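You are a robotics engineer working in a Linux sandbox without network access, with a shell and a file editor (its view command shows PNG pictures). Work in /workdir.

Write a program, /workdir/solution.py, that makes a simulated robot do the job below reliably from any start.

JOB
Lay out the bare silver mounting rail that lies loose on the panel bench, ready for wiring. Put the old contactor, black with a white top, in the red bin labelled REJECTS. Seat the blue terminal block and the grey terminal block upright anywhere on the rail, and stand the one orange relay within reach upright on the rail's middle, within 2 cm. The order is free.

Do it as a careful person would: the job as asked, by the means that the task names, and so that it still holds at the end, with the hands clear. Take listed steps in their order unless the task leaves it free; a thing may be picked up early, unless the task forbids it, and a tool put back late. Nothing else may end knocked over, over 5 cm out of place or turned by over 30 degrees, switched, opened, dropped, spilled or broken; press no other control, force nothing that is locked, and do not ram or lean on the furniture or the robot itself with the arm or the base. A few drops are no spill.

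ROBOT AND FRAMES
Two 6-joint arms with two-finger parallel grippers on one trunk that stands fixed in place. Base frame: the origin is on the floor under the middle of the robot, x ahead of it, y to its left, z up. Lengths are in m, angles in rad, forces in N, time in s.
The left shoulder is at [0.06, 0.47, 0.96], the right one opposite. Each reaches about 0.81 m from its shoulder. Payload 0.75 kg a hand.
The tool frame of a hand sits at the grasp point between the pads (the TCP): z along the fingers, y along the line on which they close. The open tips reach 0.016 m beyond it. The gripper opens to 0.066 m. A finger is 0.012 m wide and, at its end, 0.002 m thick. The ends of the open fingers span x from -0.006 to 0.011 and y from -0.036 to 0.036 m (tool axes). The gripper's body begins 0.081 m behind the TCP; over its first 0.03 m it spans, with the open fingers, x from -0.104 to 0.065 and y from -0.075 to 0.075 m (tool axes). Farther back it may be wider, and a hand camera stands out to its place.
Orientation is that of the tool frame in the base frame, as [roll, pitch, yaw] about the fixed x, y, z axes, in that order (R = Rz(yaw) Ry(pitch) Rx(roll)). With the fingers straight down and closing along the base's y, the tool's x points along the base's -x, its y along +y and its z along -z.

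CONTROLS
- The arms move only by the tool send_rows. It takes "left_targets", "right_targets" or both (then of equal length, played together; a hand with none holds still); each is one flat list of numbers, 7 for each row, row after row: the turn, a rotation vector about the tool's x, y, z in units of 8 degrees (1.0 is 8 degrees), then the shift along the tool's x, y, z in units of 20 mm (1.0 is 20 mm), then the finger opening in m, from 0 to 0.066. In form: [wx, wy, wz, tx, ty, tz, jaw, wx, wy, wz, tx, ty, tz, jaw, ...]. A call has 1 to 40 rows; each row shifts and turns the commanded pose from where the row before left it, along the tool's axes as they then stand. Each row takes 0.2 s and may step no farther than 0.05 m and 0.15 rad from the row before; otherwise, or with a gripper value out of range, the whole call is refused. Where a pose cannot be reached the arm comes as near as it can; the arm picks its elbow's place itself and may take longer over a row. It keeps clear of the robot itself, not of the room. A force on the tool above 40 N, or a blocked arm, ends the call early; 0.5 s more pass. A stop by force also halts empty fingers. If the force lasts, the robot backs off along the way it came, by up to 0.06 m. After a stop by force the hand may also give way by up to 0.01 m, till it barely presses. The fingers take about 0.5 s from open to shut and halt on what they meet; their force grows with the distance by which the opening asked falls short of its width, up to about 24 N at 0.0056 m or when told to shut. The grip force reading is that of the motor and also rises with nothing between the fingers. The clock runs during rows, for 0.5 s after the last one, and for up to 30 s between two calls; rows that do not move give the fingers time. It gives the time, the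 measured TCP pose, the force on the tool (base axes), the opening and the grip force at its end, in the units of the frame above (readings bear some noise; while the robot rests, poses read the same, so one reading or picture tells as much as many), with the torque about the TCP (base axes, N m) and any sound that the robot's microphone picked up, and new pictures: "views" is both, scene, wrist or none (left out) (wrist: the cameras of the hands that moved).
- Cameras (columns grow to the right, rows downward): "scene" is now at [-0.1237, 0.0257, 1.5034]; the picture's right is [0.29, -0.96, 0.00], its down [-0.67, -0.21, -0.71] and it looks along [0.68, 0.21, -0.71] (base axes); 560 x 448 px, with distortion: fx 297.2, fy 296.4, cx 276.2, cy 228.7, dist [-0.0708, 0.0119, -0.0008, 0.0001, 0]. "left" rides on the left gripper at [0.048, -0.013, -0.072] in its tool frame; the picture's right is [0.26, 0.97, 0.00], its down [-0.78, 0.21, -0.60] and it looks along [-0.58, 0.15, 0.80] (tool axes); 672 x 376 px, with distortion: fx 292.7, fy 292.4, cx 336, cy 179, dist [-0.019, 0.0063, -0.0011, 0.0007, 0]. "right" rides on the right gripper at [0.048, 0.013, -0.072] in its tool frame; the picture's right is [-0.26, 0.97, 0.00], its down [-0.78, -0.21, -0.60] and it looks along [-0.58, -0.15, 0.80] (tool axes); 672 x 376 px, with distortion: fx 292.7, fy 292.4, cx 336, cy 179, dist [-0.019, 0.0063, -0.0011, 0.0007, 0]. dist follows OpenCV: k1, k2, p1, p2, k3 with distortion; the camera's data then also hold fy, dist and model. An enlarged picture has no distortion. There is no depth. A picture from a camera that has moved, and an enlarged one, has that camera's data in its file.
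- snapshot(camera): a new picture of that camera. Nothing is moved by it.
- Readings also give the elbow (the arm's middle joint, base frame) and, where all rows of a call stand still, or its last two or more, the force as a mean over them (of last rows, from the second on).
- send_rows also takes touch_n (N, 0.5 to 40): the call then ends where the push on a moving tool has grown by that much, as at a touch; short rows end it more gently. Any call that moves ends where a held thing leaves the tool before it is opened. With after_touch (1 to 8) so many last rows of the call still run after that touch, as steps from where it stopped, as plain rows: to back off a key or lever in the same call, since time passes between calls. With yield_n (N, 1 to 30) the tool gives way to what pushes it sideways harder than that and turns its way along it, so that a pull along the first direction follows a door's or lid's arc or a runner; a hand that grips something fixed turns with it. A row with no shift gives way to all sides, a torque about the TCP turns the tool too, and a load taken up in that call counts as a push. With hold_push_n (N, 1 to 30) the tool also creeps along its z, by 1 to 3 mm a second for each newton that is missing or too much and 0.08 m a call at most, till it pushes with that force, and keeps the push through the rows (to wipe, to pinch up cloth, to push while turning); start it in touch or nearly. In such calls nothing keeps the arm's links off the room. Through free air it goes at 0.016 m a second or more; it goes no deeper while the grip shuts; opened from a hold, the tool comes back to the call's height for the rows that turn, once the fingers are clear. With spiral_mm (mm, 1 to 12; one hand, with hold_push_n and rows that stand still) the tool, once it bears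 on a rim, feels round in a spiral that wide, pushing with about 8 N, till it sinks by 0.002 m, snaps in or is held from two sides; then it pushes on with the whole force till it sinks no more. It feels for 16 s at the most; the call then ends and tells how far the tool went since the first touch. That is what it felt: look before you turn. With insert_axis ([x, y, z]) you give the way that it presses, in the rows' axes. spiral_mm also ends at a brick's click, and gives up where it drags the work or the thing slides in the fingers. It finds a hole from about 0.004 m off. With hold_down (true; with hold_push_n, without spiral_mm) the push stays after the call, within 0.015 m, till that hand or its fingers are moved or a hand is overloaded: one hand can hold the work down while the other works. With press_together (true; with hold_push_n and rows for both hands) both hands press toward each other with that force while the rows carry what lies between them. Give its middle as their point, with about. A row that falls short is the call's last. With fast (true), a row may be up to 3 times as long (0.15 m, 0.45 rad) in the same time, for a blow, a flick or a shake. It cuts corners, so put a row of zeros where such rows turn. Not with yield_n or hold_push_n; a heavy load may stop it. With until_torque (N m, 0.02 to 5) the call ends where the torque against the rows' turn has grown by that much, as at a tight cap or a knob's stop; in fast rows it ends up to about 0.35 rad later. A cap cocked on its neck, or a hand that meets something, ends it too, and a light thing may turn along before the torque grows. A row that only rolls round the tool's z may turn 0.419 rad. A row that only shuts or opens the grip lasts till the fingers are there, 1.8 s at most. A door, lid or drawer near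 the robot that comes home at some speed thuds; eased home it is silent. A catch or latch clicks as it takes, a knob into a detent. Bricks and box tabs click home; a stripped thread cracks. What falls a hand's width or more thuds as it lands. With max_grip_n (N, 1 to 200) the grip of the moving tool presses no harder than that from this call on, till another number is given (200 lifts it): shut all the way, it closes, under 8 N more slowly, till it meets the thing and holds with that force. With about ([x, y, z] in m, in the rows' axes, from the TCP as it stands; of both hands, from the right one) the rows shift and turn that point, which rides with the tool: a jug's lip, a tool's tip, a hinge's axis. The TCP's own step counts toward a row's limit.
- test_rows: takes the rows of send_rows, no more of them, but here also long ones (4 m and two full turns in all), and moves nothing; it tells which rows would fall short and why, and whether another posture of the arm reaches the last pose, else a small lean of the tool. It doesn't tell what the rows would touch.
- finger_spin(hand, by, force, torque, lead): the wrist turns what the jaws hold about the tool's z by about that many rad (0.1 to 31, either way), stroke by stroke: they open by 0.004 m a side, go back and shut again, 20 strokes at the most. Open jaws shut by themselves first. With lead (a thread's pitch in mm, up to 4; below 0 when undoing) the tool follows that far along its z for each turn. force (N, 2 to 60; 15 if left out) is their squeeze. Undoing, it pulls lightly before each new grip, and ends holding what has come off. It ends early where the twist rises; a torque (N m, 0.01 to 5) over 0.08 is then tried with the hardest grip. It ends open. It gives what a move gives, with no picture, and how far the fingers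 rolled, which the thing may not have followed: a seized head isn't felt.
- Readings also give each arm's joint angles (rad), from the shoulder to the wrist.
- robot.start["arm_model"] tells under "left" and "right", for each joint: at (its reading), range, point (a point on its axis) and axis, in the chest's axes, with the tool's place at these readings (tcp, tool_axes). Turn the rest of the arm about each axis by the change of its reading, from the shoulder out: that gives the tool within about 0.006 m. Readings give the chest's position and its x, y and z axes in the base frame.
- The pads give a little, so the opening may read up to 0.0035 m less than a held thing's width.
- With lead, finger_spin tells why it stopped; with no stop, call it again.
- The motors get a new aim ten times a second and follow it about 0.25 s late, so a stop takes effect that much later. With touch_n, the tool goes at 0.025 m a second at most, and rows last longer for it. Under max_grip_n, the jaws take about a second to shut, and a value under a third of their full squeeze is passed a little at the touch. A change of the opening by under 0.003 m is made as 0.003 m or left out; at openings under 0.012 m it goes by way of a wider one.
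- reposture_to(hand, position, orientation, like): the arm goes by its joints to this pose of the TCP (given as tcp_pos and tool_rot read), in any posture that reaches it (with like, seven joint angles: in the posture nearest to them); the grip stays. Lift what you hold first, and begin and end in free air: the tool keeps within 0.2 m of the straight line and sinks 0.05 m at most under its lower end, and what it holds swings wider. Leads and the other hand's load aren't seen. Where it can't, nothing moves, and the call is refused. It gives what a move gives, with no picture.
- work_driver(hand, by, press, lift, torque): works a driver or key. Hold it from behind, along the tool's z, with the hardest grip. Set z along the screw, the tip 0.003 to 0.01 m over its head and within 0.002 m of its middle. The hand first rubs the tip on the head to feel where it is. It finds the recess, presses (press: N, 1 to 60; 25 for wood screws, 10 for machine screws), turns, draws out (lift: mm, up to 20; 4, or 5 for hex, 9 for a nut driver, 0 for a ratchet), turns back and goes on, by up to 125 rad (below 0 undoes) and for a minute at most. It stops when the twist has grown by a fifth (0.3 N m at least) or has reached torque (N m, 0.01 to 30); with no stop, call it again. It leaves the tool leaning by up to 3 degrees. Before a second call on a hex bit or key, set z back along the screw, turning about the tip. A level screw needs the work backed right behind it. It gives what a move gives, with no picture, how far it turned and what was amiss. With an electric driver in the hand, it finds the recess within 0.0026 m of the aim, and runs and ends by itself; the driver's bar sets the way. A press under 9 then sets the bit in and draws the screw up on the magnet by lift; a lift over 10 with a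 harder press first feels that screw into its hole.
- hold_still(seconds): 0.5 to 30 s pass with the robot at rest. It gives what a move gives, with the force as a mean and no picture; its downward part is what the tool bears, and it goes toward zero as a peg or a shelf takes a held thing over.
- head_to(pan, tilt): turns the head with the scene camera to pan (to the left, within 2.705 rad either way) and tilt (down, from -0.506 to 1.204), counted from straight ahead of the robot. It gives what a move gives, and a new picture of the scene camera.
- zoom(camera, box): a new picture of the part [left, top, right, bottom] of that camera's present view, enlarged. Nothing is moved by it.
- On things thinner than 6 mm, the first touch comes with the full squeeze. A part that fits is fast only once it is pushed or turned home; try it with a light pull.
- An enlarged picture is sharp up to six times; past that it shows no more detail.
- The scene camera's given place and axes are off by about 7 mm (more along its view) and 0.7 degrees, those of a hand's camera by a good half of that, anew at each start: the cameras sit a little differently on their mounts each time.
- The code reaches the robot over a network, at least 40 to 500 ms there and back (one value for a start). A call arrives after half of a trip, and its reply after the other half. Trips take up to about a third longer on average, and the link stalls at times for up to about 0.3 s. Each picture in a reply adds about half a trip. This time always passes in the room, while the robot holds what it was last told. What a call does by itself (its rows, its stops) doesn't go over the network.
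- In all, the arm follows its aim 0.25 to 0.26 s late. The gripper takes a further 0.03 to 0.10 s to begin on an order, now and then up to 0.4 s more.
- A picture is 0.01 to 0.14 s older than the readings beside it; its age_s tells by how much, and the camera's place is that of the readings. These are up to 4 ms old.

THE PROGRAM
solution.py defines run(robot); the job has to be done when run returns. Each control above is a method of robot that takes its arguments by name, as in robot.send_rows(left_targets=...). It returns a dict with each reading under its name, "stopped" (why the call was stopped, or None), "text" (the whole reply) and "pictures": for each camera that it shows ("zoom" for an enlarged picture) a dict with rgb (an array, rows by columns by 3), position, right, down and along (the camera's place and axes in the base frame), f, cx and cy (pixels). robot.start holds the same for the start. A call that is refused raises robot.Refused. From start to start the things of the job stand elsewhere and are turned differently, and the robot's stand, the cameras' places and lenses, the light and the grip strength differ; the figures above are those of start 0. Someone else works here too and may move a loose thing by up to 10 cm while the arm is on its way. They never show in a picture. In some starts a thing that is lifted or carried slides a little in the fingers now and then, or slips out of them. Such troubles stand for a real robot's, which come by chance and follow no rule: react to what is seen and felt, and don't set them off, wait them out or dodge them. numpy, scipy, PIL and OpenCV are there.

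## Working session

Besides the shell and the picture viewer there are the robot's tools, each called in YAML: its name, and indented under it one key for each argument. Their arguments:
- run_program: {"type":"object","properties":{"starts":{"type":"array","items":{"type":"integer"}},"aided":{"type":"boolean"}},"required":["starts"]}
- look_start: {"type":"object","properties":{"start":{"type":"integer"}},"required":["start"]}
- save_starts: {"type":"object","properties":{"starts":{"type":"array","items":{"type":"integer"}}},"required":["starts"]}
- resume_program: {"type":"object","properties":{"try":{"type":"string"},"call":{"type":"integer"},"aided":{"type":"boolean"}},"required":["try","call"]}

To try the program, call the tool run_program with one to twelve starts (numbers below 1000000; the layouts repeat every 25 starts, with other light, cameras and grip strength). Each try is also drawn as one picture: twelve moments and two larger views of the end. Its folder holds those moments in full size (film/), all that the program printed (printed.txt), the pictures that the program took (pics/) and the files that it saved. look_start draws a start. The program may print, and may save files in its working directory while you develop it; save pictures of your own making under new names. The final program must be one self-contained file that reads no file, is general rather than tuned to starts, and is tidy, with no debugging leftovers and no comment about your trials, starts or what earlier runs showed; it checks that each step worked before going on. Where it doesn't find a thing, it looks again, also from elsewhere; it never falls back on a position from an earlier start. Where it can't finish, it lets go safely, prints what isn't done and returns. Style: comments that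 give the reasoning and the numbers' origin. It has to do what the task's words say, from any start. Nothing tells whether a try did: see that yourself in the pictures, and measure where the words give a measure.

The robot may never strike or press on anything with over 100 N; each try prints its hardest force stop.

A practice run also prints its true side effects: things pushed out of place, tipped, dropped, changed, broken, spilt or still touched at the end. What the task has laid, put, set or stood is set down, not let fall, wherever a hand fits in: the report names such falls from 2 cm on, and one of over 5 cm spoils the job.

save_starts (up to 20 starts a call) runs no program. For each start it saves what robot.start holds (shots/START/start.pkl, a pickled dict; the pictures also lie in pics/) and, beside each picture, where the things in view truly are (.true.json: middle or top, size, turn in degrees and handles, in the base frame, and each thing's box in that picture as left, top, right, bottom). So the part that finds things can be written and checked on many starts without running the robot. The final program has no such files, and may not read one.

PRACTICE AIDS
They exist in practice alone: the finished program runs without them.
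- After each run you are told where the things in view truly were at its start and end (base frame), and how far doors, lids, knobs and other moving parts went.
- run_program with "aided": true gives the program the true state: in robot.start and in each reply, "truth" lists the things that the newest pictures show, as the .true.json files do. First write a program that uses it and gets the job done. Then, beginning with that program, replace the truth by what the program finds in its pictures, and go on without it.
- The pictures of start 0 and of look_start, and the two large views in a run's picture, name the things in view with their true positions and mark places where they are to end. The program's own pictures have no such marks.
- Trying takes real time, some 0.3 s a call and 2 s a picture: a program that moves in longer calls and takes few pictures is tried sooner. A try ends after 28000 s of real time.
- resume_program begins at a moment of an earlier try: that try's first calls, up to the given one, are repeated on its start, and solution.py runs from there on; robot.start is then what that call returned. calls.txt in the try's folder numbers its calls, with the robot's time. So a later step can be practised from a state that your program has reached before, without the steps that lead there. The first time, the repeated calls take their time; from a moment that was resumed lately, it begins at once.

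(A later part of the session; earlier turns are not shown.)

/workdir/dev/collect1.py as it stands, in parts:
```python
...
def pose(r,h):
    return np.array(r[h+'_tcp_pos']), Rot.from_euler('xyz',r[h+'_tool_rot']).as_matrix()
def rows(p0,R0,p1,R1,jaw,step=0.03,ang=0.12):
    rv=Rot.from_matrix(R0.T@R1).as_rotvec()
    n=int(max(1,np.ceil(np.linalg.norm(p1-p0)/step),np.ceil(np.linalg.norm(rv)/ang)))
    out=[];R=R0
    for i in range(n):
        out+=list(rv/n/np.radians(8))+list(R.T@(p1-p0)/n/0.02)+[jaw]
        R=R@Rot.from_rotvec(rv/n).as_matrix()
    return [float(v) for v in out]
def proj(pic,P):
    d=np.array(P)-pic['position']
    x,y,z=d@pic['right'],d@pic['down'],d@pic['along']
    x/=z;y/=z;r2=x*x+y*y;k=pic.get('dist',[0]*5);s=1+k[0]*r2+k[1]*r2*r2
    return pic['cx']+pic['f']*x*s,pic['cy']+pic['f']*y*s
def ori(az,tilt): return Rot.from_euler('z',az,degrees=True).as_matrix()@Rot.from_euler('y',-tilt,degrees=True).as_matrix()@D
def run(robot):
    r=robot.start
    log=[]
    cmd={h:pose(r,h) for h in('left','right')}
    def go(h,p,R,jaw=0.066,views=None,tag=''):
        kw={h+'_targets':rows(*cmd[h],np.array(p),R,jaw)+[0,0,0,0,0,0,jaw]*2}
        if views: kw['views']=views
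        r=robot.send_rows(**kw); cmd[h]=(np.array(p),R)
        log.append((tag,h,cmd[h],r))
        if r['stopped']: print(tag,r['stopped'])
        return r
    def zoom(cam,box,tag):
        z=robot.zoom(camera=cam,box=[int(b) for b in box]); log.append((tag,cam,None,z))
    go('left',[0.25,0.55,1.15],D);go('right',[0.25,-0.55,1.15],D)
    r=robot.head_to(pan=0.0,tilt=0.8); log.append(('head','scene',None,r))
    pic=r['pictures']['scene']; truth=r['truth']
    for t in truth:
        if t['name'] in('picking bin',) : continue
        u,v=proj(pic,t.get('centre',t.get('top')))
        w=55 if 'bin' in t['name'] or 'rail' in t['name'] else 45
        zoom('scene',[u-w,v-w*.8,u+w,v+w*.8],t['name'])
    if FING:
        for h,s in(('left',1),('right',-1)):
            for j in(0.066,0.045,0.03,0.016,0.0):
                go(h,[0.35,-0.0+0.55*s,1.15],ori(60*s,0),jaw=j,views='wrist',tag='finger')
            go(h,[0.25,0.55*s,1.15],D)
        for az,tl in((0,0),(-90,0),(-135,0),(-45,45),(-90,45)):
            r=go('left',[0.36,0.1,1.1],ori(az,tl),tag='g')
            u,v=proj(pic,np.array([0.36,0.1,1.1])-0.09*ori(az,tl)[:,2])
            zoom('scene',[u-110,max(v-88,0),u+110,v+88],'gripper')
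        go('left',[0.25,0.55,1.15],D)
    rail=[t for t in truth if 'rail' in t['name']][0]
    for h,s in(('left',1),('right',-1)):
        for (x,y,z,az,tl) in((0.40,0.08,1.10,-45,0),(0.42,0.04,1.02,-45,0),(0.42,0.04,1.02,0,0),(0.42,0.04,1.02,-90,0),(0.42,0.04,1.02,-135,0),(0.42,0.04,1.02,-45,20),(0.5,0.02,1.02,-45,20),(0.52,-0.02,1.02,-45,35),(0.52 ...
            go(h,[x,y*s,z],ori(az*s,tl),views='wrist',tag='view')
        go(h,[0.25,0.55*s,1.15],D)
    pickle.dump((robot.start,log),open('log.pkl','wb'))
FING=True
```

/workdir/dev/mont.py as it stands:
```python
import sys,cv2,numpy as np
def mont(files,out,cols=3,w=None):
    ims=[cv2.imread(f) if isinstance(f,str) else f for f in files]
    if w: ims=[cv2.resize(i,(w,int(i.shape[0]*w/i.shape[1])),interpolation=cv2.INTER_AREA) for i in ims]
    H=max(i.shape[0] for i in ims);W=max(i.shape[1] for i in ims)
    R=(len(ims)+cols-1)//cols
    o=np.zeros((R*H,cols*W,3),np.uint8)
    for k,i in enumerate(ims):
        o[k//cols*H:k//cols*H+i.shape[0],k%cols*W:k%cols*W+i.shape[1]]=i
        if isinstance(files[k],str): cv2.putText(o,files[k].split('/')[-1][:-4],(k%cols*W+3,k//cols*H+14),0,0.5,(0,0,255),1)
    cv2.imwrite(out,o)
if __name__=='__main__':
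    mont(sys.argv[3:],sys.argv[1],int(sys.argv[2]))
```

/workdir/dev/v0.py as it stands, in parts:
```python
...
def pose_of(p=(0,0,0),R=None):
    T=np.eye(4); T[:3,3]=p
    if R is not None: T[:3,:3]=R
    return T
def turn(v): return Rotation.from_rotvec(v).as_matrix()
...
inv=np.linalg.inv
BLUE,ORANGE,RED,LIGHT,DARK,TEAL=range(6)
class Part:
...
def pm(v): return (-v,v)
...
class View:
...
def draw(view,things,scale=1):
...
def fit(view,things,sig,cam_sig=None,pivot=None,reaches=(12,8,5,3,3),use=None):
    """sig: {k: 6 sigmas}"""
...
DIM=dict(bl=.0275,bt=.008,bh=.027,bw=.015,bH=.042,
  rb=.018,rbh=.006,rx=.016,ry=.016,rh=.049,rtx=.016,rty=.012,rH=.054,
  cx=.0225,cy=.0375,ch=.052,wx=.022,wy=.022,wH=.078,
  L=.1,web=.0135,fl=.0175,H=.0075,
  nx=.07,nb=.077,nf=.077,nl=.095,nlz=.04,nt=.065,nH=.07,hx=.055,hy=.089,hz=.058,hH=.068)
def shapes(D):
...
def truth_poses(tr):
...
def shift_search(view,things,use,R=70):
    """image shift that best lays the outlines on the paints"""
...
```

View /workdir/dev/a.png

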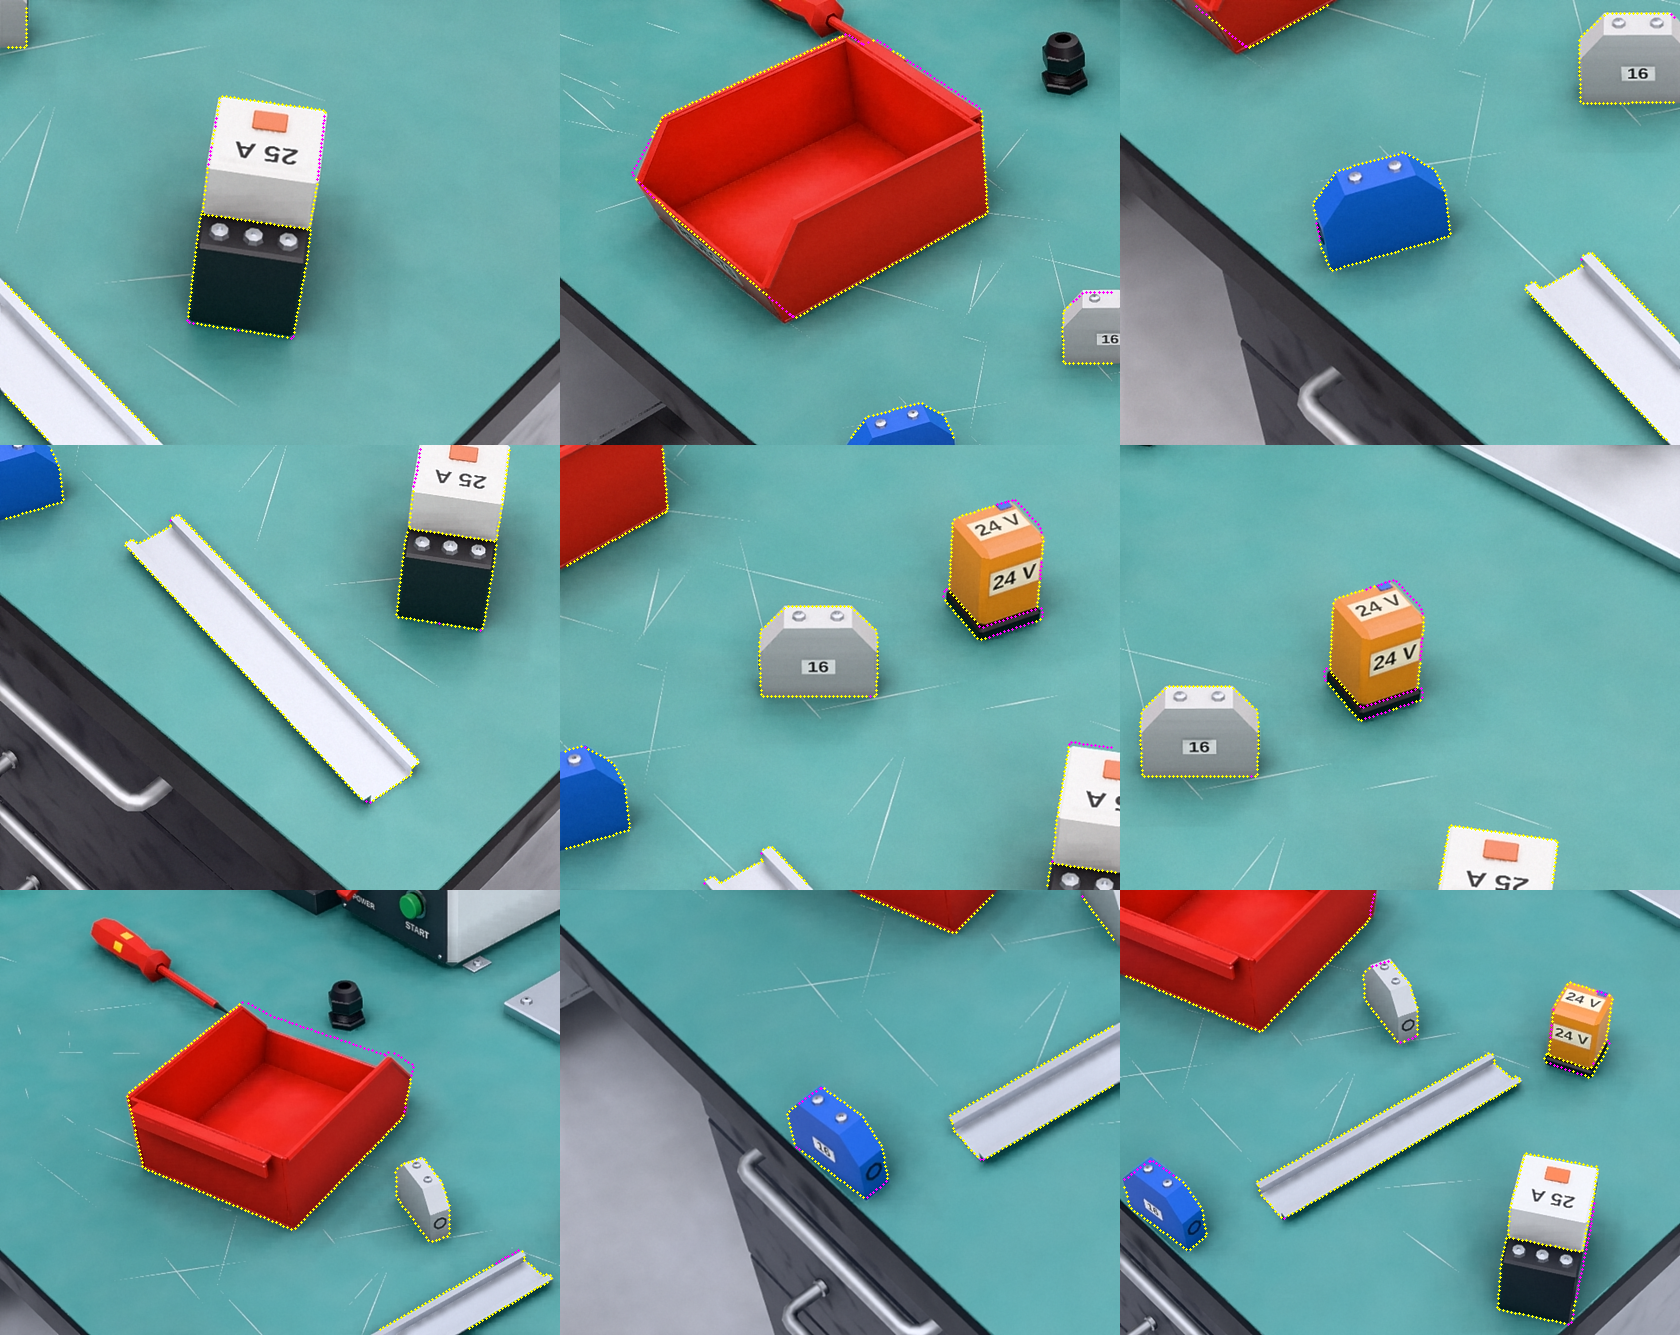

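```bash
cd /workdir; cat > dev/err.py <<'E'
import sys,pickle; sys.path.insert(0,'dev')
from v0 import *
from mont import mont
np.set_printoptions(precision=1,suppress=True,linewidth=170)
SH=shapes(DIM); ims=[]
def fingers(j):
    return [Part([(x,s*(j/2+y),z) for xs,ys,z in((pm(.008),(-.002,.005),.018),((-.03,.036),(-.002,.035),-.055)) for x in xs for y in ys],DARK,False) for s in(1,-1)]
out=[]
for run in('005_start7','005_start14'):
    st,log=pickle.load(open(f'runs/{run}/log.pkl','rb'))
    tp=truth_poses([r for t,h,c,r in log if t=='head'][0]['truth'])
    for t,h,c,r in log:
        if t!='view': continue
        v=View(r['pictures'][h]); th=[(SH[n],T) for n,T in tp.items()]; n=len(th)
        Tt=pose_of(r[h+'_tcp_pos'],Rotation.from_euler('xyz',r[h+'_tool_rot']).as_matrix())
        M=inv(Tt)@v.T
        s=shift_search(v,th+[(fingers(.066),Tt)],range(n))
        v.T[:3,:3]=v.T[:3,:3]@turn([s[1]/v.f[0],-s[0]/v.f[0],0])
        for reaches in((20,14),(10,6),(4,3,3)):
            _,x,sd=fit(v,th+[(fingers(.066),v.T@inv(M))],{},[.02]*3+[.1]*3,reaches=reaches)
        Tr=v.T@inv(M)
        dp=(Tr[:3,3]-Tt[:3,3])*1e3; dr=np.degrees(Rotation.from_matrix(Tr[:3,:3]@Tt[:3,:3].T).as_rotvec())
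        print(h[0],np.array(r[h+'_joint angles'])[[0,1,3,4,5,6]],'dp',dp,'dr',dr,'tool dp',dp@Tt[:3,:3],'dr',dr@Tt[:3,:3],'cmd-read',(c[0]-Tt[:3,3])*1e3)
        ims.append(draw(v,th+[(fingers(.066),Tr)]))
mont(ims[0:44:5],'dev/a.png',3,560)
E
python3 dev/err.py
```

```text
l [0.8 0.7 0.3 0.  2.1 0.1] dp [-2.2 -6.4  2.2] dr [-0.4 -0.6  1.5] tool dp [-2.8 -6.2 -2.1] dr [-0.1 -0.7 -1.5] cmd-read [  4.8 -20.5  -6.4]
l [0.9 0.8 0.4 0.  1.9 0.1] dp [-1.1 -5.6 -1.1] dr [-0.4 -0.9  1.5] tool dp [-3.1 -4.8  1.1] dr [-0.3 -0.9 -1.5] cmd-read [  3.2 -21.9  -6.6]
l [0.9 0.9 0.3 0.  1.9 0.9] dp [ 1.6 -4.   3.2] dr [-0.5 -0.1  1.9] tool dp [-1.5 -4.  -3.2] dr [ 0.5 -0.1 -1.9] cmd-read [  2.5 -18.8  -2.5]
l [ 0.9  0.9  0.3  0.   1.9 -0.7] dp [-0.6  3.5 -3. ] dr [-3.7 -0.3  0.5] tool dp [ 3.5 -0.4  3.1] dr [-0.2 -3.8 -0.5] cmd-read [  3.6 -17.9   3. ]
l [ 0.9  0.9  0.4 -0.   1.9 -1.5] dp [ 0.5 -2.8  2.3] dr [-0.4  0.8  0.9] tool dp [-1.7  2.3 -2.4] dr [ 0.4 -0.9 -0.9] cmd-read [  3.2 -17.8  15.5]
l [ 0.9  0.4  1.1 -0.   1.2  0.1] dp [-2.5 -5.3  1.3] dr [-0.7 -0.3  1.7] tool dp [-2.2 -5.6 -0.7] dr [-0.2 -0.7 -1.7] cmd-read [  3.  -17.8  12.6]
l [ 0.8  0.8  0.5 -0.   1.5  0. ] dp [-1.7 -7.3  3.1] dr [-0.   0.1  2.2] tool dp [-4.6 -6.5 -1.6] dr [-0.7  0.  -2.1] cmd-read [  6.  -21.9  -7.4]
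l [ 0.8  0.8  0.7 -0.   1.1  0. ] dp [-3.7 -3.1  4.1] dr [-0.9  0.2  2.2] tool dp [-1.8 -4.8 -3.8] dr [-0.5 -0.5 -2.3] cmd-read [  1.  -20.8  18.5]
l [ 0.7  0.7  0.8 -0.2  1.4  0.8] dp [-3.4  1.8  5.1] dr [-1.4 -0.2  1.3] tool dp [ 1.6  2.  -5.8] dr [ 0.9 -0.1 -1.7] cmd-read [  6.4 -20.9  18.5]
l [ 0.8  0.5  1.   0.2  1.2 -0.6] dp [ 0.5 -0.3  2.6] dr [-1.6  1.   1.2] tool dp [-1.5  0.4 -2.1] dr [ 0.7 -1.4 -1.7] cmd-read [  1.8 -20.7  -6.2]
l [0.9 0.8 0.4 0.  1.9 0.1] dp [-1.  -5.7 -1.5] dr [-0.4 -0.8  1.5] tool dp [-3.2 -4.9  1.5] dr [-0.3 -0.9 -1.5] cmd-read [  5.4 -19.3  -5.6]
r [0.8 0.8 0.2 0.  2.1 0.1] dp [  6.4  -3.3 -11.1] dr [-4.4 -1.1  1. ] tool dp [-2.5 -6.8 11. ] dr [ 4.   2.2 -1. ] cmd-read [ 4.6 19.5 -2. ]
r [0.9 0.8 0.4 0.  1.9 0.1] dp [10.3 -3.1 -3.7] dr [-3.2 -2.3  2.2] tool dp [-5.4 -9.3  3.7] dr [ 3.9  0.6 -2.2] cmd-read [ 4.9 20.6 -2.5]
r [0.9 0.8 0.4 0.  1.9 0.9] dp [ 8.4 -6.6 -3.1] dr [-3.8 -2.2  1.6] tool dp [-8.6 -6.4  3. ] dr [ 3.7 -2.3 -1.6] cmd-read [ 4.2 19.3 -0.7]
r [ 0.9  0.9  0.4  0.   1.9 -0.7] dp [ 4.   2.8 -6.3] dr [-3.8 -2.9  1.3] tool dp [-3.  -4.   6.3] dr [ 3.   3.7 -1.2] cmd-read [ 3.6 18.5  4. ]
r [ 0.9  0.8  0.4  0.   1.9 -1.5] dp [-0.2  5.2 -5.7] dr [-4.  -2.9  0.9] tool dp [-3.9 -3.3  5.7] dr [-0.6  4.9 -1. ] cmd-read [ 4.5 20.1 -6.3]
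r [ 0.9  0.4  1.2 -0.   1.2  0.1] dp [13.7 -1.1 -2.7] dr [-3.9 -3.3  4.6] tool dp [ -7.9 -10.2   5.4] dr [ 3.4  0.3 -5.9] cmd-read [ 2.3 19.9 10.5]
r [ 0.8  0.8  0.6 -0.   1.5  0. ] dp [12.7 -4.5 -3.2] dr [-3.5 -2.4  3. ] tool dp [ -4.8 -12.    5.1] dr [ 2.9  0.7 -4.3] cmd-read [ 7.1 22.  -5.2]
r [ 0.8  0.7  0.7 -0.   1.1  0.1] dp [-11.7   6.   -0.8] dr [-2.5 -2.1 -0.6] tool dp [ 4.2 12.4 -1.7] dr [ 3.1  0.2 -1.3] cmd-read [ 0.8 23.3 20.6]
r [ 0.7  0.6  0.8 -0.2  1.4  0.8] dp [-53.9  69.6 -49.4] dr [ -6.7 -18.6 -38.8] tool dp [67.8 69.3 28.4] dr [ 18.3 -18.2  35.1] cmd-read [ 8.  20.1 16.6]
r [ 0.8  0.5  1.   0.2  1.2 -0.6] dp [ 6.7  3.6 -7.4] dr [-4.3 -4.2  3.4] tool dp [-1.2 -5.9  8.8] dr [ 3.1  3.3 -5.2] cmd-read [ 2.  21.8 -6.9]
r [0.9 0.8 0.4 0.  1.9 0.1] dp [10.6 -3.2 -6.1] dr [-3.6 -2.   2.3] tool dp [-5.4 -9.7  6.1] dr [ 3.9  1.  -2.3] cmd-read [ 5.3 21.  -4.6]
l [0.8 0.7 0.3 0.  2.1 0.1] dp [ 3.1 -0.7  3.6] dr [-0.5  1.4 -1.7] tool dp [-2.8  1.6 -3.6] dr [1.3 0.7 1.7] cmd-read [  4.7 -21.2  -5.6]
l [0.9 0.8 0.4 0.  1.9 0.1] dp [6.8 2.5 2. ] dr [-1.5  2.3 -1.9] tool dp [-3.2  6.5 -2.1] dr [2.7 0.6 1.8] cmd-read [  3.7 -21.6  -6.2]
l [0.9 0.8 0.4 0.  1.9 0.9] dp [-0.5  2.7 -3. ] dr [-0.4  0.4 -1.3] tool dp [0.4 2.7 3. ] dr [0.4 0.4 1.3] cmd-read [  4.  -20.   -5.1]
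l [ 0.9  0.8  0.3  0.   2.  -0.7] dp [ 2.1 -4.7  2.2] dr [-0.3  1.2 -1. ] tool dp [-4.8  2.  -2.2] dr [ 1.2 -0.3  1. ] cmd-read [  3.8 -20.   -5.6]
l [ 0.9  0.8  0.4  0.   1.9 -1.5] dp [ 3.4  1.  -1.1] dr [-2.6  2.9 -1.2] tool dp [3.1 1.8 1.1] dr [ 0.4 -3.9  1.2] cmd-read [  3.  -19.1   6.4]
l [ 0.9  0.4  1.2 -0.   1.2  0.1] dp [ 5.8 -1.   2.3] dr [-0.4  2.1  0.1] tool dp [-5.4  3.2 -0.6] dr [ 1.6  1.2 -0.7] cmd-read [  2.4 -18.4  10.9]
l [ 0.8  0.8  0.5 -0.   1.5  0. ] dp [ 1.5 -3.6  1.6] dr [ 0.1  0.2 -0.5] tool dp [-3.8 -1.6 -0.3] dr [0.2 0.2 0.5] cmd-read [  5.7 -21.5  -3.6]
l [ 0.8  0.8  0.7 -0.   1.1  0.1] dp [-0.5  7.7 -4.1] dr [-2.7 -2.4 -1.6] tool dp [6.9 5.3 0.3] dr [ 1.2 -3.6  1.1] cmd-read [  1.  -22.5  17.5]
l [ 0.7  0.7  0.8 -0.2  1.5  0.8] dp [  0.5  16.5 -13.8] dr [-6.2 -2.7 -1.6] tool dp [ 3.6 16.2 13.6] dr [ 6.5 -2.6 -0.5] cmd-read [  7.2 -19.6  16.1]
l [ 0.8  0.5  1.   0.2  1.2 -0.6] dp [7.6 1.6 2.8] dr [-2.3  2.5 -0.4] tool dp [-1.2  7.8 -2.4] dr [ 2.8 -1.7 -0.9] cmd-read [  2.9 -21.5  -4.6]
l [0.9 0.8 0.4 0.  1.9 0.1] dp [6.3 1.7 1.2] dr [-1.4  2.6 -1.9] tool dp [-3.5  5.5 -1.2] dr [2.8 0.9 1.8] cmd-read [  4.4 -20.4  -4.7]
r [0.8 0.7 0.3 0.  2.1 0.1] dp [  6.8   6.9 -10.5] dr [ 1.5 -0.7  4.9] tool dp [-9.6  0.4 10.6] dr [-0.7 -1.6 -4.9] cmd-read [ 5.9 19.8 -5.7]
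r [0.9 0.8 0.4 0.  1.9 0.1] dp [ 5.3 10.9 -8.6] dr [ 0.5 -0.6  4.5] tool dp [-11.3   4.3   8.6] dr [ 0.  -0.8 -4.5] cmd-read [ 5.8 21.2 -6. ]
r [0.9 0.8 0.4 0.  1.9 0.9] dp [ 10.3  -1.5 -11. ] dr [ 1.9 -0.4  5.1] tool dp [-10.4  -1.2  10.9] dr [-1.9 -0.4 -5.1] cmd-read [ 5.  19.4 -1. ]
r [ 0.9  0.8  0.4  0.   1.9 -0.7] dp [-1.6 10.8 -7.5] dr [ 1.3 -0.4  4.8] tool dp [-10.7   1.9   7.5] dr [ 0.3 -1.3 -4.8] cmd-read [ 5.  19.1 -0.9]
r [ 0.9  0.8  0.4  0.   1.9 -1.5] dp [-14.7  18.3   0.6] dr [-2.1 -0.9  3.7] tool dp [-23.4  -1.8  -0.5] dr [-0.8  2.1 -3.7] cmd-read [ 5.2 19.1 -1.7]
r [ 0.9  0.4  1.2 -0.   1.2  0.1] dp [ 9.2  8.7 -3.5] dr [ 0.4 -1.   4.6] tool dp [-11.    0.    7.2] dr [-1.1 -0.9 -4.5] cmd-read [ 2.8 19.2 13.3]
r [ 0.8  0.8  0.5 -0.   1.5  0. ] dp [ 6.6  8.  -4. ] dr [ 0.2 -2.1  4.5] tool dp [-8.3  1.3  7.2] dr [-0.3 -1.6 -4.7] cmd-read [ 4.6 22.2 -3.9]
r [ 0.8  0.8  0.7 -0.   1.1  0.1] dp [13.6  9.9 -2.1] dr [-0.3 -1.9  4.6] tool dp [-12.9  -2.1  10.8] dr [-1.2 -1.2 -4.8] cmd-read [ 0.1 22.9 20.9]
r [ 0.7  0.7  0.8 -0.2  1.4  0.8] dp [12.4 -1.9 -8.2] dr [ 0.7 -0.3  4.8] tool dp [-9.3 -1.4 11.6] dr [-2.2 -0.4 -4.4] cmd-read [ 7.7 20.  19.7]
r [ 0.8  0.5  1.   0.2  1.2 -0.6] dp [ 3.7 11.6 -1.4] dr [ 1.2 -1.9  4.7] tool dp [-10.4  -1.2   6.4] dr [-0.5 -1.5 -4.9] cmd-read [ 3.3 22.4 -4.4]
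r [0.9 0.8 0.4 0.  1.9 0.1] dp [ 5.  11.  -8.2] dr [ 0.5 -0.6  4.5] tool dp [-11.2   4.5   8.3] dr [ 0.  -0.8 -4.5] cmd-read [ 5.3 20.2 -4.9]
```

View /workdir/dev/a.png

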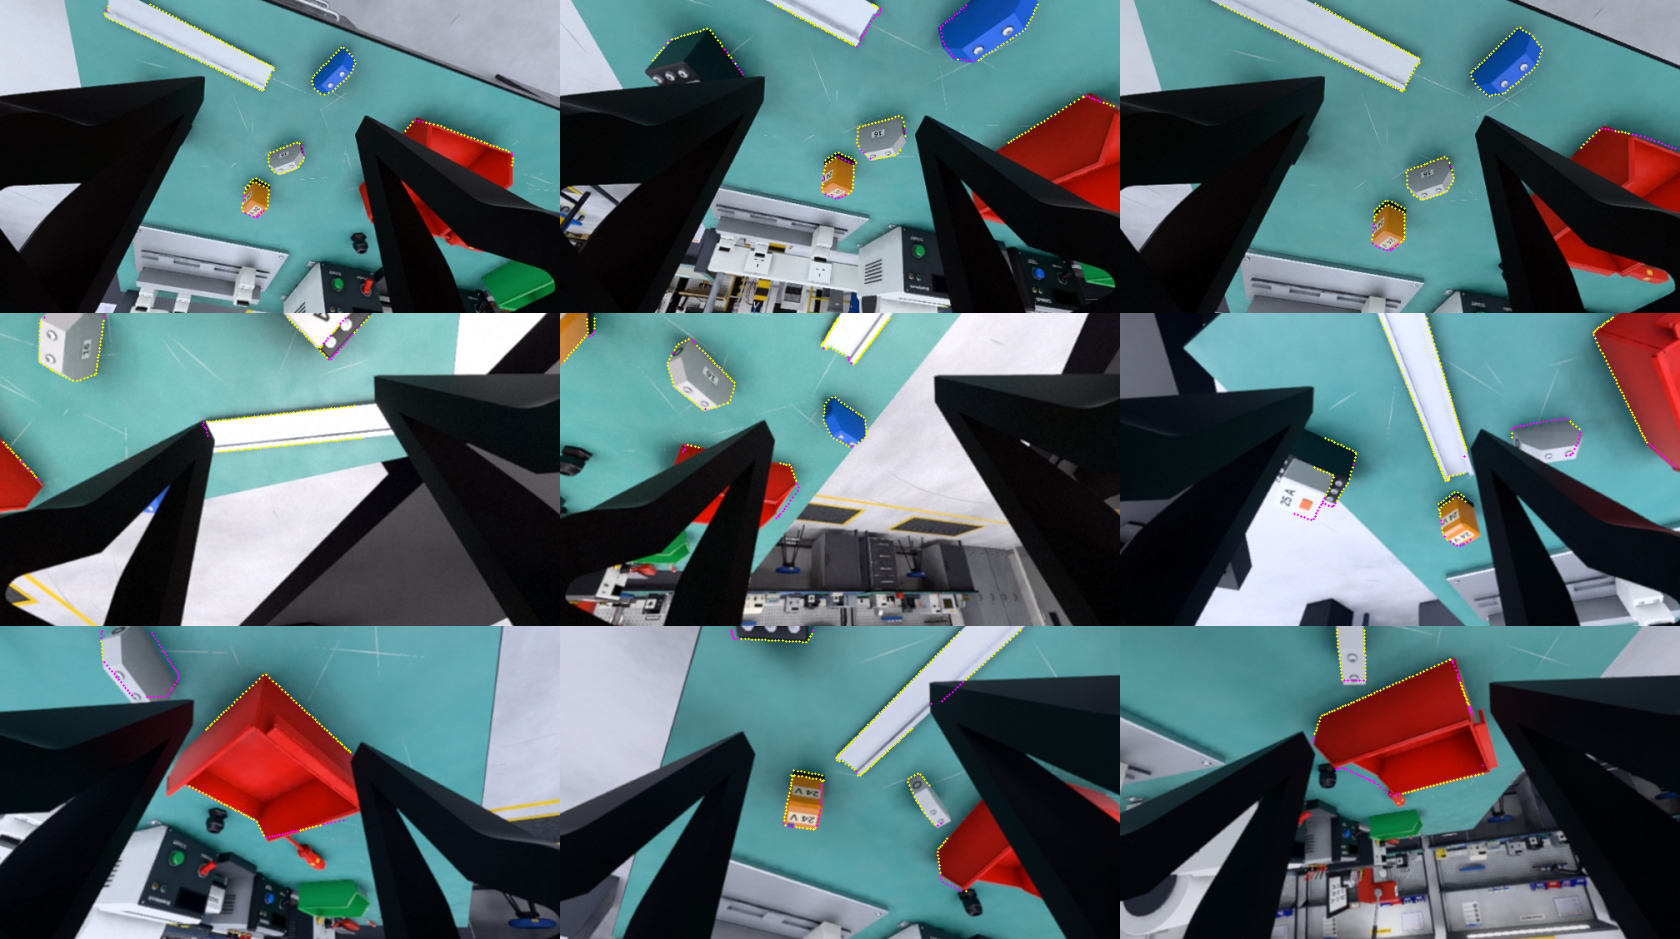

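```bash
cd /workdir; python3 - <<'E'
import pickle,sys,cv2,numpy as np
sys.path.insert(0,'dev')
from mont import mont
bg=lambda p:p['rgb'][:,:,::-1].copy()
o=[]
for run in('005_start7','005_start14'):
    st,log=pickle.load(open(f'runs/{run}/log.pkl','rb'))
    for t,h,c,r in log:
        if t in('relay','contactor'):
            im=bg(r['pictures']['zoom']); cx,cy=((255,205),(265,240))[run[-1]=='4'] if t=='relay' else (262,235)
            w=85 if t=='relay' else 150
            o.append(cv2.resize(im[cy-w:cy+w,cx-w:cx+w],(420,420),interpolation=cv2.INTER_CUBIC))
mont(o,'dev/a.png',4)
E
```

```text
(no output)
```

View /workdir/dev/a.png

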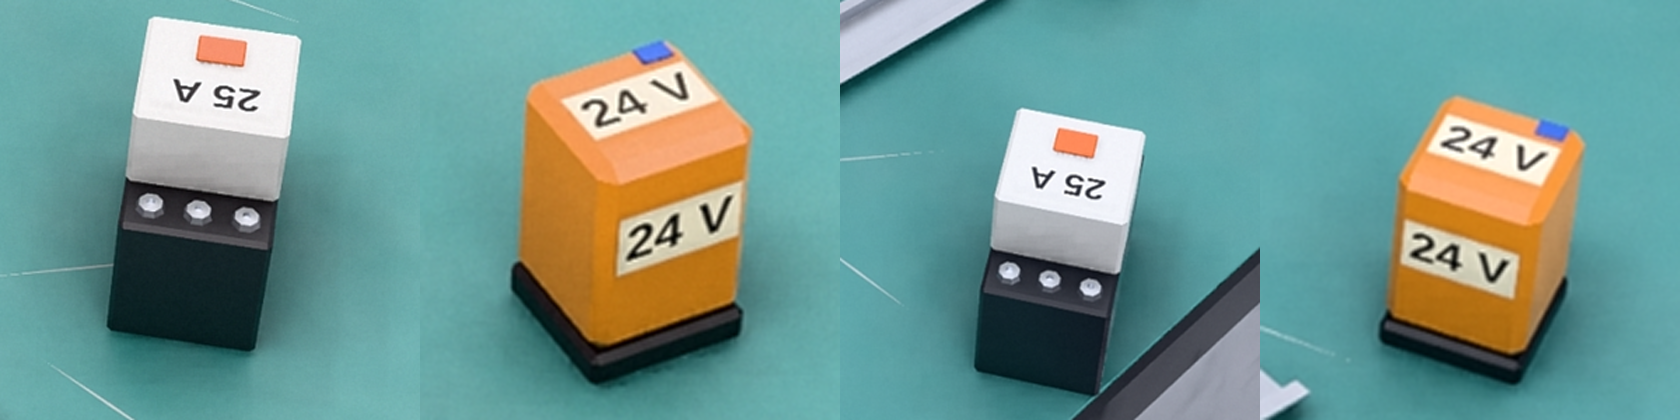

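```bash
cd /workdir; python3 - <<'E'
s=open('dev/collect1.py').read()
s=s[:s.index('def run(robot):')]+'''
def run(robot):
    r=robot.start
    log=[]; last=[r]
    def go(h,p,R,jaw=0.066,views=None,tag=''):
        kw={h+'_targets':rows(*pose(last[0],h),np.array(p),R,jaw)+[0,0,0,0,0,0,jaw]*2}
        if views: kw['views']=views
        r=robot.send_rows(**kw); last[0]=r
        log.append((tag,h,(np.array(p),R),r))
        if r['stopped']: print(tag,r['stopped'])
        return r
    def zoom(cam,box,tag):
        z=robot.zoom(camera=cam,box=[int(b) for b in box]); log.append((tag,cam,None,z))
    def park(h,**k):
        s=1 if h=='left' else -1
        if s*last[0][h+'_tcp_pos'][1]<0.45: go(h,[0.38,0.47*s,1.14],D)
        go(h,[0.2,0.77*s,1.14],ori(65*s,0),**k)
    park('left',views='wrist',tag='finger');park('right',views='wrist',tag='finger')
    r=robot.head_to(pan=robot.start['head pan, tilt'][0]*0.5,tilt=0.8); log.append(('head','scene',None,r))
    pic=r['pictures']['scene']; truth=r['truth']
    def around(P,tag):
        uv=np.array([proj(pic,p) for p in P]); lo=np.maximum(uv.min(0),0); hi=np.minimum(uv.max(0),[560,448])
        zoom('scene',[*lo,*hi],tag)
    C={t['name']+str(i):np.array(t.get('centre',t.get('top'))) for i,t in enumerate(truth) if t['name'] in('contactor','terminal block','mounting rail','relay','rejects bin')}
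    mid=np.mean(list(C.values()),0)
    around([[x,mid[1]+y,0.86] for x in(0.25,0.85) for y in(-0.45,0.45)],'wide')
    around([c+[x,y,0] for c in C.values() for x in(-.11,.11) for y in(-.11,.11)],'tight')
    for n,c in C.items():
        if n[:3] in('rel','rej','con'):
            u,v=proj(pic,c); zoom('scene',[u-45,v-36,u+45,v+36],n[:-1])
    for n,c in C.items():
        if n[:3] in('rej',): continue
        h='left' if c[1]>0 else 'right'; s=1 if h=='left' else -1
        S=np.array([0.06,0.47*s,0.96]); az=np.degrees(np.arctan2(*(c-S)[1::-1]))
        for tl in(10,20,30,40):
            R=ori(az,tl); p=c-R[:,2]*0.11+R[:,0]*0.03; p[2]=max(p[2],1.0)
            if np.linalg.norm(p-0.2*R[:,2]-S)<0.585: break
        else: continue
        go(h,[0.38,0.42*s,1.14],D); go(h,p+[0,0,0.05]-R[:,2]*0.03,R)
        go(h,p,R,views='wrist',tag='view',jaw=0.066 if n[:3]!='mou' else 0.02)
        go(h,p+[0,0,0.05]-R[:,2]*0.03,R); go(h,[0.38,0.42*s,1.14],D)
    pickle.dump((robot.start,log),open('log.pkl','wb'))
'''
open('dev/collect2.py','w').write(s); open('solution.py','w').write(s)
E
```

```text
(no output)
```

run_program:
  starts: [25,26,27,28,29,30,31,33,34,35,36,37]
  aided: true

```text
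start 25: the program ran to its end; ended at 83 s after 34 calls; force stops 0; side effects: none; picture: runs/006_start25/film.png
truly, at the start (base frame, m): contactor middle [0.431, -0.065, 0.9], turned -135.0 degrees; terminal block middle [0.308, 0.068, 0.882], turned 128.0 degrees; mounting rail middle [0.491, -0.02, 0.864], turned -56.0 degrees; terminal block middle [0.599, -0.121, 0.882], turned 148.0 degrees; relay middle [0.492, -0.13, 0.887], turned 74.0 degrees; picking bin middle [0.651, 0.287, 0.895], turned 102.0 degrees
truly, at the end (base frame, m): contactor middle [0.431, -0.065, 0.9], turned -135.0 degrees; terminal block middle [0.308, 0.068, 0.882], turned 128.0 degrees; mounting rail middle [0.491, -0.02, 0.864], turned -56.0 degrees; terminal block middle [0.599, -0.121, 0.882], turned 148.0 degrees; relay middle [0.492, -0.13, 0.887], turned 74.0 degrees; picking bin middle [0.651, 0.287, 0.895], turned 102.0 degrees
truly, parts that move: top panel bench drawer slides from 0 (shut) to 540 (open) mm: 0 at the start, 0 to 0 on the way, 0 at the end

start 26: the program ran to its end; ended at 74 s after 35 calls; force stops 0; side effects: none; picture: runs/006_start26/film.png
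truly, at the start (base frame, m): contactor middle [0.373, -0.191, 0.9], turned -123.0 degrees; terminal block middle [0.414, 0.002, 0.882], turned 103.0 degrees; mounting rail middle [0.399, -0.092, 0.864], turned 123.0 degrees; terminal block middle [0.672, -0.105, 0.882], turned -73.0 degrees; relay middle [0.586, -0.203, 0.887], turned 116.0 degrees
truly, at the end (base frame, m): contactor middle [0.373, -0.191, 0.9], turned -123.0 degrees; rejects bin top [0.724, 0.213, 0.863], turned 67.0 degrees; terminal block middle [0.414, 0.002, 0.882], turned 103.0 degrees; mounting rail middle [0.399, -0.092, 0.864], turned 123.0 degrees; terminal block middle [0.672, -0.105, 0.882], turned -73.0 degrees; relay middle [0.586, -0.203, 0.887], turned 116.0 degrees
truly, parts that move: top panel bench drawer slides from 0 (shut) to 540 (open) mm: 0 at the start, 0 to 0 on the way, 0 at the end; marker printer print button slides from 0 (shut) to 4 (open) mm: -0 at the start, -0 to -0 on the way, -0 at the end; marker printer power switch turns from 0 (shut) to 50 (open) degrees: -0 at the start, -0 to -0 on the way, -0 at the end

start 27: the program ran to its end; ended at 79 s after 35 calls; force stops 0; side effects: none; picture: runs/006_start27/film.png
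truly, at the start (base frame, m): contactor middle [0.571, -0.023, 0.9], turned 118.0 degrees; terminal block middle [0.332, -0.054, 0.882], turned 38.0 degrees; mounting rail middle [0.465, 0.008, 0.864], turned 43.0 degrees; terminal block middle [0.693, -0.199, 0.882], turned -169.0 degrees; relay middle [0.611, -0.267, 0.887], turned -111.0 degrees
truly, at the end (base frame, m): contactor middle [0.571, -0.023, 0.9], turned 118.0 degrees; rejects bin top [0.704, 0.15, 0.863], turned 134.0 degrees; terminal block middle [0.332, -0.054, 0.882], turned 38.0 degrees; mounting rail middle [0.465, 0.008, 0.864], turned 43.0 degrees; terminal block middle [0.693, -0.199, 0.882], turned -169.0 degrees; relay middle [0.611, -0.267, 0.887], turned -111.0 degrees
truly, parts that move: top panel bench drawer slides from 0 (shut) to 540 (open) mm: 0 at the start, 0 to 0 on the way, 0 at the end; marker printer print button slides from 0 (shut) to 4 (open) mm: -0 at the start, -0 to -0 on the way, -0 at the end; marker printer power switch turns from 0 (shut) to 50 (open) degrees: -0 at the start, -0 to -0 on the way, -0 at the end

start 28: the program ran to its end; ended at 84 s after 35 calls; force stops 0; side effects: none; picture: runs/006_start28/film.png
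truly, at the start (base frame, m): contactor middle [0.508, -0.169, 0.9], turned 124.0 degrees; rejects bin top [0.662, 0.187, 0.863], turned -110.0 degrees; terminal block middle [0.346, -0.071, 0.882], turned -121.0 degrees; mounting rail middle [0.481, -0.021, 0.864], turned -144.0 degrees; terminal block middle [0.643, -0.071, 0.882], turned -178.0 degrees; relay middle [0.525, -0.371, 0.887], turned 88.0 degrees
truly, at the end (base frame, m): contactor middle [0.508, -0.169, 0.9], turned 124.0 degrees; rejects bin top [0.662, 0.187, 0.863], turned -110.0 degrees; terminal block middle [0.346, -0.071, 0.882], turned -121.0 degrees; mounting rail middle [0.481, -0.021, 0.864], turned -144.0 degrees; terminal block middle [0.643, -0.071, 0.882], turned -178.0 degrees; relay middle [0.525, -0.371, 0.887], turned 88.0 degrees
truly, parts that move: top panel bench drawer slides from 0 (shut) to 540 (open) mm: 0 at the start, 0 to 0 on the way, 0 at the end; marker printer print button slides from 0 (shut) to 4 (open) mm: -0 at the start, -0 to -0 on the way, -0 at the end; marker printer power switch turns from 0 (shut) to 50 (open) degrees: -0 at the start, -0 to -0 on the way, -0 at the end

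start 29: the program ran to its end; ended at 77 s after 35 calls; force stops 0; side effects: none; picture: runs/006_start29/film.png
truly, at the start (base frame, m): contactor middle [0.471, -0.124, 0.9], turned -135.0 degrees; rejects bin top [0.573, 0.229, 0.863], turned -24.0 degrees; terminal block middle [0.421, 0.013, 0.882], turned -14.0 degrees; mounting rail middle [0.453, -0.057, 0.864], turned -135.0 degrees; terminal block middle [0.608, -0.256, 0.882], turned -168.0 degrees; relay middle [0.616, -0.152, 0.887], turned 142.0 degrees; picking bin middle [0.573, 0.229, 0.895], turned -24.0 degrees
truly, at the end (base frame, m): contactor middle [0.471, -0.124, 0.9], turned -135.0 degrees; rejects bin top [0.573, 0.229, 0.863], turned -24.0 degrees; terminal block middle [0.421, 0.013, 0.882], turned -14.0 degrees; mounting rail middle [0.453, -0.057, 0.864], turned -135.0 degrees; terminal block middle [0.608, -0.256, 0.882], turned -168.0 degrees; relay middle [0.616, -0.152, 0.887], turned 142.0 degrees; picking bin middle [0.573, 0.229, 0.895], turned -24.0 degrees
truly, parts that move: top panel bench drawer slides from 0 (shut) to 540 (open) mm: 0 at the start, 0 to 0 on the way, 0 at the end; marker printer print button slides from 0 (shut) to 4 (open) mm: -0 at the start, -0 to -0 on the way, -0 at the end

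start 30: the program ran to its end; ended at 76 s after 34 calls; force stops 0; side effects: none; picture: runs/006_start30/film.png
truly, at the start (base frame, m): contactor middle [0.344, -0.022, 0.9], turned -61.0 degrees; terminal block middle [0.369, 0.129, 0.882], turned -117.0 degrees; mounting rail middle [0.472, -0.006, 0.864], turned 42.0 degrees; terminal block middle [0.582, -0.021, 0.882], turned -26.0 degrees; relay middle [0.526, -0.143, 0.887], turned -174.0 degrees; picking bin middle [0.573, 0.261, 0.895], turned 37.0 degrees
truly, at the end (base frame, m): contactor middle [0.344, -0.022, 0.9], turned -61.0 degrees; terminal block middle [0.369, 0.129, 0.882], turned -117.0 degrees; mounting rail middle [0.472, -0.006, 0.864], turned 42.0 degrees; terminal block middle [0.582, -0.021, 0.882], turned -26.0 degrees; relay middle [0.526, -0.143, 0.887], turned -174.0 degrees; picking bin middle [0.573, 0.261, 0.895], turned 37.0 degrees
truly, parts that move: top panel bench drawer slides from 0 (shut) to 540 (open) mm: 0 at the start, 0 to 0 on the way, 0 at the end; marker printer print button slides from 0 (shut) to 4 (open) mm: -0 at the start, -0 to -0 on the way, -0 at the end

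start 31: the program ran to its end; ended at 84 s after 34 calls; force stops 0; side effects: none; picture: runs/006_start31/film.png
truly, at the start (base frame, m): contactor middle [0.515, 0.013, 0.9], turned -67.0 degrees; terminal block middle [0.487, 0.203, 0.882], turned 1.0 degrees; mounting rail middle [0.467, 0.057, 0.864], turned -135.0 degrees; terminal block middle [0.602, -0.063, 0.882], turned -63.0 degrees; relay middle [0.579, -0.187, 0.887], turned 59.0 degrees
truly, at the end (base frame, m): contactor middle [0.515, 0.013, 0.9], turned -67.0 degrees; terminal block middle [0.487, 0.203, 0.882], turned 1.0 degrees; mounting rail middle [0.467, 0.057, 0.864], turned -135.0 degrees; terminal block middle [0.602, -0.063, 0.882], turned -63.0 degrees; relay middle [0.579, -0.187, 0.887], turned 59.0 degrees; picking bin middle [0.715, 0.334, 0.895], turned 165.0 degrees
truly, parts that move: top panel bench drawer slides from 0 (shut) to 540 (open) mm: 0 at the start, 0 to 0 on the way, 0 at the end; marker printer print button slides from 0 (shut) to 4 (open) mm: -0 at the start, -0 to -0 on the way, -0 at the end

start 33: the program ran to its end; ended at 87 s after 34 calls; force stops 0; side effects: none; picture: runs/006_start33/film.png
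truly, at the start (base frame, m): contactor middle [0.515, -0.007, 0.9], turned 146.0 degrees; terminal block middle [0.373, 0.052, 0.882], turned 16.0 degrees; mounting rail middle [0.359, -0.043, 0.864], turned 133.0 degrees; terminal block middle [0.659, -0.093, 0.882], turned 7.0 degrees; relay middle [0.53, -0.092, 0.887], turned 81.0 degrees; picking bin middle [0.616, 0.241, 0.895], turned 9.0 degrees
truly, at the end (base frame, m): contactor middle [0.515, -0.007, 0.9], turned 146.0 degrees; terminal block middle [0.373, 0.052, 0.882], turned 16.0 degrees; mounting rail middle [0.359, -0.043, 0.864], turned 133.0 degrees; terminal block middle [0.659, -0.093, 0.882], turned 7.0 degrees; relay middle [0.53, -0.092, 0.887], turned 81.0 degrees; picking bin middle [0.616, 0.241, 0.895], turned 9.0 degrees
truly, parts that move: top panel bench drawer slides from 0 (shut) to 540 (open) mm: 0 at the start, 0 to 0 on the way, 0 at the end; marker printer print button slides from 0 (shut) to 4 (open) mm: -0 at the start, -0 to -0 on the way, -0 at the end

start 34: the program ran to its end; ended at 70 s after 34 calls; force stops 0; side effects: none; picture: runs/006_start34/film.png
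truly, at the start (base frame, m): contactor middle [0.463, -0.117, 0.9], turned -135.0 degrees; rejects bin top [0.703, 0.221, 0.863], turned -40.0 degrees; terminal block middle [0.272, -0.018, 0.882], turned -90.0 degrees; mounting rail middle [0.501, 0.05, 0.864], turned -29.0 degrees; terminal block middle [0.48, -0.032, 0.882], turned -64.0 degrees; relay middle [0.575, -0.24, 0.887], turned -6.0 degrees
truly, at the end (base frame, m): contactor middle [0.463, -0.117, 0.9], turned -135.0 degrees; rejects bin top [0.703, 0.221, 0.863], turned -40.0 degrees; terminal block middle [0.272, -0.018, 0.882], turned -90.0 degrees; mounting rail middle [0.501, 0.05, 0.864], turned -29.0 degrees; terminal block middle [0.48, -0.032, 0.882], turned -64.0 degrees; relay middle [0.575, -0.24, 0.887], turned -6.0 degrees
truly, parts that move: top panel bench drawer slides from 0 (shut) to 540 (open) mm: 0 at the start, 0 to 0 on the way, 0 at the end

start 35: the program ran to its end; ended at 73 s after 34 calls; force stops 0; side effects: none; picture: runs/006_start35/film.png
truly, at the start (base frame, m): contactor middle [0.511, -0.144, 0.9], turned -153.0 degrees; terminal block middle [0.518, 0.204, 0.882], turned 97.0 degrees; mounting rail middle [0.41, -0.018, 0.864], turned -15.0 degrees; terminal block middle [0.62, 0.101, 0.882], turned 99.0 degrees; relay middle [0.536, -0.24, 0.887], turned 6.0 degrees
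truly, at the end (base frame, m): contactor middle [0.511, -0.144, 0.9], turned -153.0 degrees; terminal block middle [0.518, 0.204, 0.882], turned 97.0 degrees; mounting rail middle [0.41, -0.018, 0.864], turned -15.0 degrees; terminal block middle [0.62, 0.101, 0.882], turned 99.0 degrees; relay middle [0.536, -0.24, 0.887], turned 6.0 degrees
truly, parts that move: top panel bench drawer slides from 0 (shut) to 540 (open) mm: 0 at the start, 0 to 0 on the way, 0 at the end; marker printer print button slides from 0 (shut) to 4 (open) mm: -0 at the start, -0 to -0 on the way, -0 at the end

start 36: the program ran to its end; ended at 75 s after 35 calls; force stops 0; side effects: none; picture: runs/006_start36/film.png
truly, at the start (base frame, m): contactor middle [0.399, -0.082, 0.9], turned 9.0 degrees; rejects bin top [0.636, 0.279, 0.863], turned -34.0 degrees; terminal block middle [0.356, -0.002, 0.882], turned -138.0 degrees; mounting rail middle [0.339, 0.05, 0.864], turned 51.0 degrees; terminal block middle [0.608, -0.03, 0.882], turned 173.0 degrees; relay middle [0.583, -0.218, 0.887], turned 115.0 degrees
truly, at the end (base frame, m): contactor middle [0.399, -0.082, 0.9], turned 9.0 degrees; rejects bin top [0.636, 0.279, 0.863], turned -34.0 degrees; terminal block middle [0.356, -0.002, 0.882], turned -138.0 degrees; mounting rail middle [0.339, 0.05, 0.864], turned 51.0 degrees; terminal block middle [0.608, -0.03, 0.882], turned 173.0 degrees; relay middle [0.583, -0.218, 0.887], turned 115.0 degrees; picking bin middle [0.636, 0.28, 0.895], turned -34.0 degrees
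truly, parts that move: top panel bench drawer slides from 0 (shut) to 540 (open) mm: 0 at the start, 0 to 0 on the way, 0 at the end; marker printer print button slides from 0 (shut) to 4 (open) mm: -0 at the start, -0 to -0 on the way, -0 at the end

start 37: the program ran to its end; ended at 72 s after 34 calls; force stops 0; side effects: none; picture: runs/006_start37/film.png
truly, at the start (base frame, m): contactor middle [0.52, 0.302, 0.9], turned 3.0 degrees; rejects bin top [0.347, 0.533, 0.863], turned -108.0 degrees; terminal block middle [0.317, 0.191, 0.882], turned -169.0 degrees; mounting rail middle [0.39, 0.272, 0.864], turned -90.0 degrees; terminal block middle [0.548, 0.414, 0.882], turned -40.0 degrees; relay middle [0.609, 0.322, 0.887], turned -102.0 degrees; picking bin middle [0.348, 0.532, 0.895], turned -108.0 degrees; cable gland middle [0.63, 0.572, 0.878], turned -90.0 degrees
truly, at the end (base frame, m): contactor middle [0.441, 0.298, 0.9], turned 3.0 degrees; rejects bin top [0.347, 0.533, 0.863], turned -108.0 degrees; terminal block middle [0.317, 0.191, 0.882], turned -169.0 degrees; mounting rail middle [0.39, 0.272, 0.864], turned -90.0 degrees; terminal block middle [0.548, 0.414, 0.882], turned -40.0 degrees; relay middle [0.609, 0.322, 0.887], turned -102.0 degrees; picking bin middle [0.348, 0.532, 0.895], turned -108.0 degrees; cable gland middle [0.63, 0.572, 0.878], turned -90.0 degrees; marker printer print button middle [0.741, 0.592, 0.918], slid to -0.0 (shut 0.0, open 0.004)
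truly, parts that move: marker printer print button slides from 0 (shut) to 4 (open) mm: -0 at the start, -0 to -0 on the way, -0 at the end; top panel bench drawer slides from 0 (shut) to 540 (open) mm: 0 at the start, 0 to 0 on the way, 0 at the end; marker printer power switch turns from 0 (shut) to 50 (open) degrees: -0 at the start, -0 to -0 on the way, -0 at the end
```

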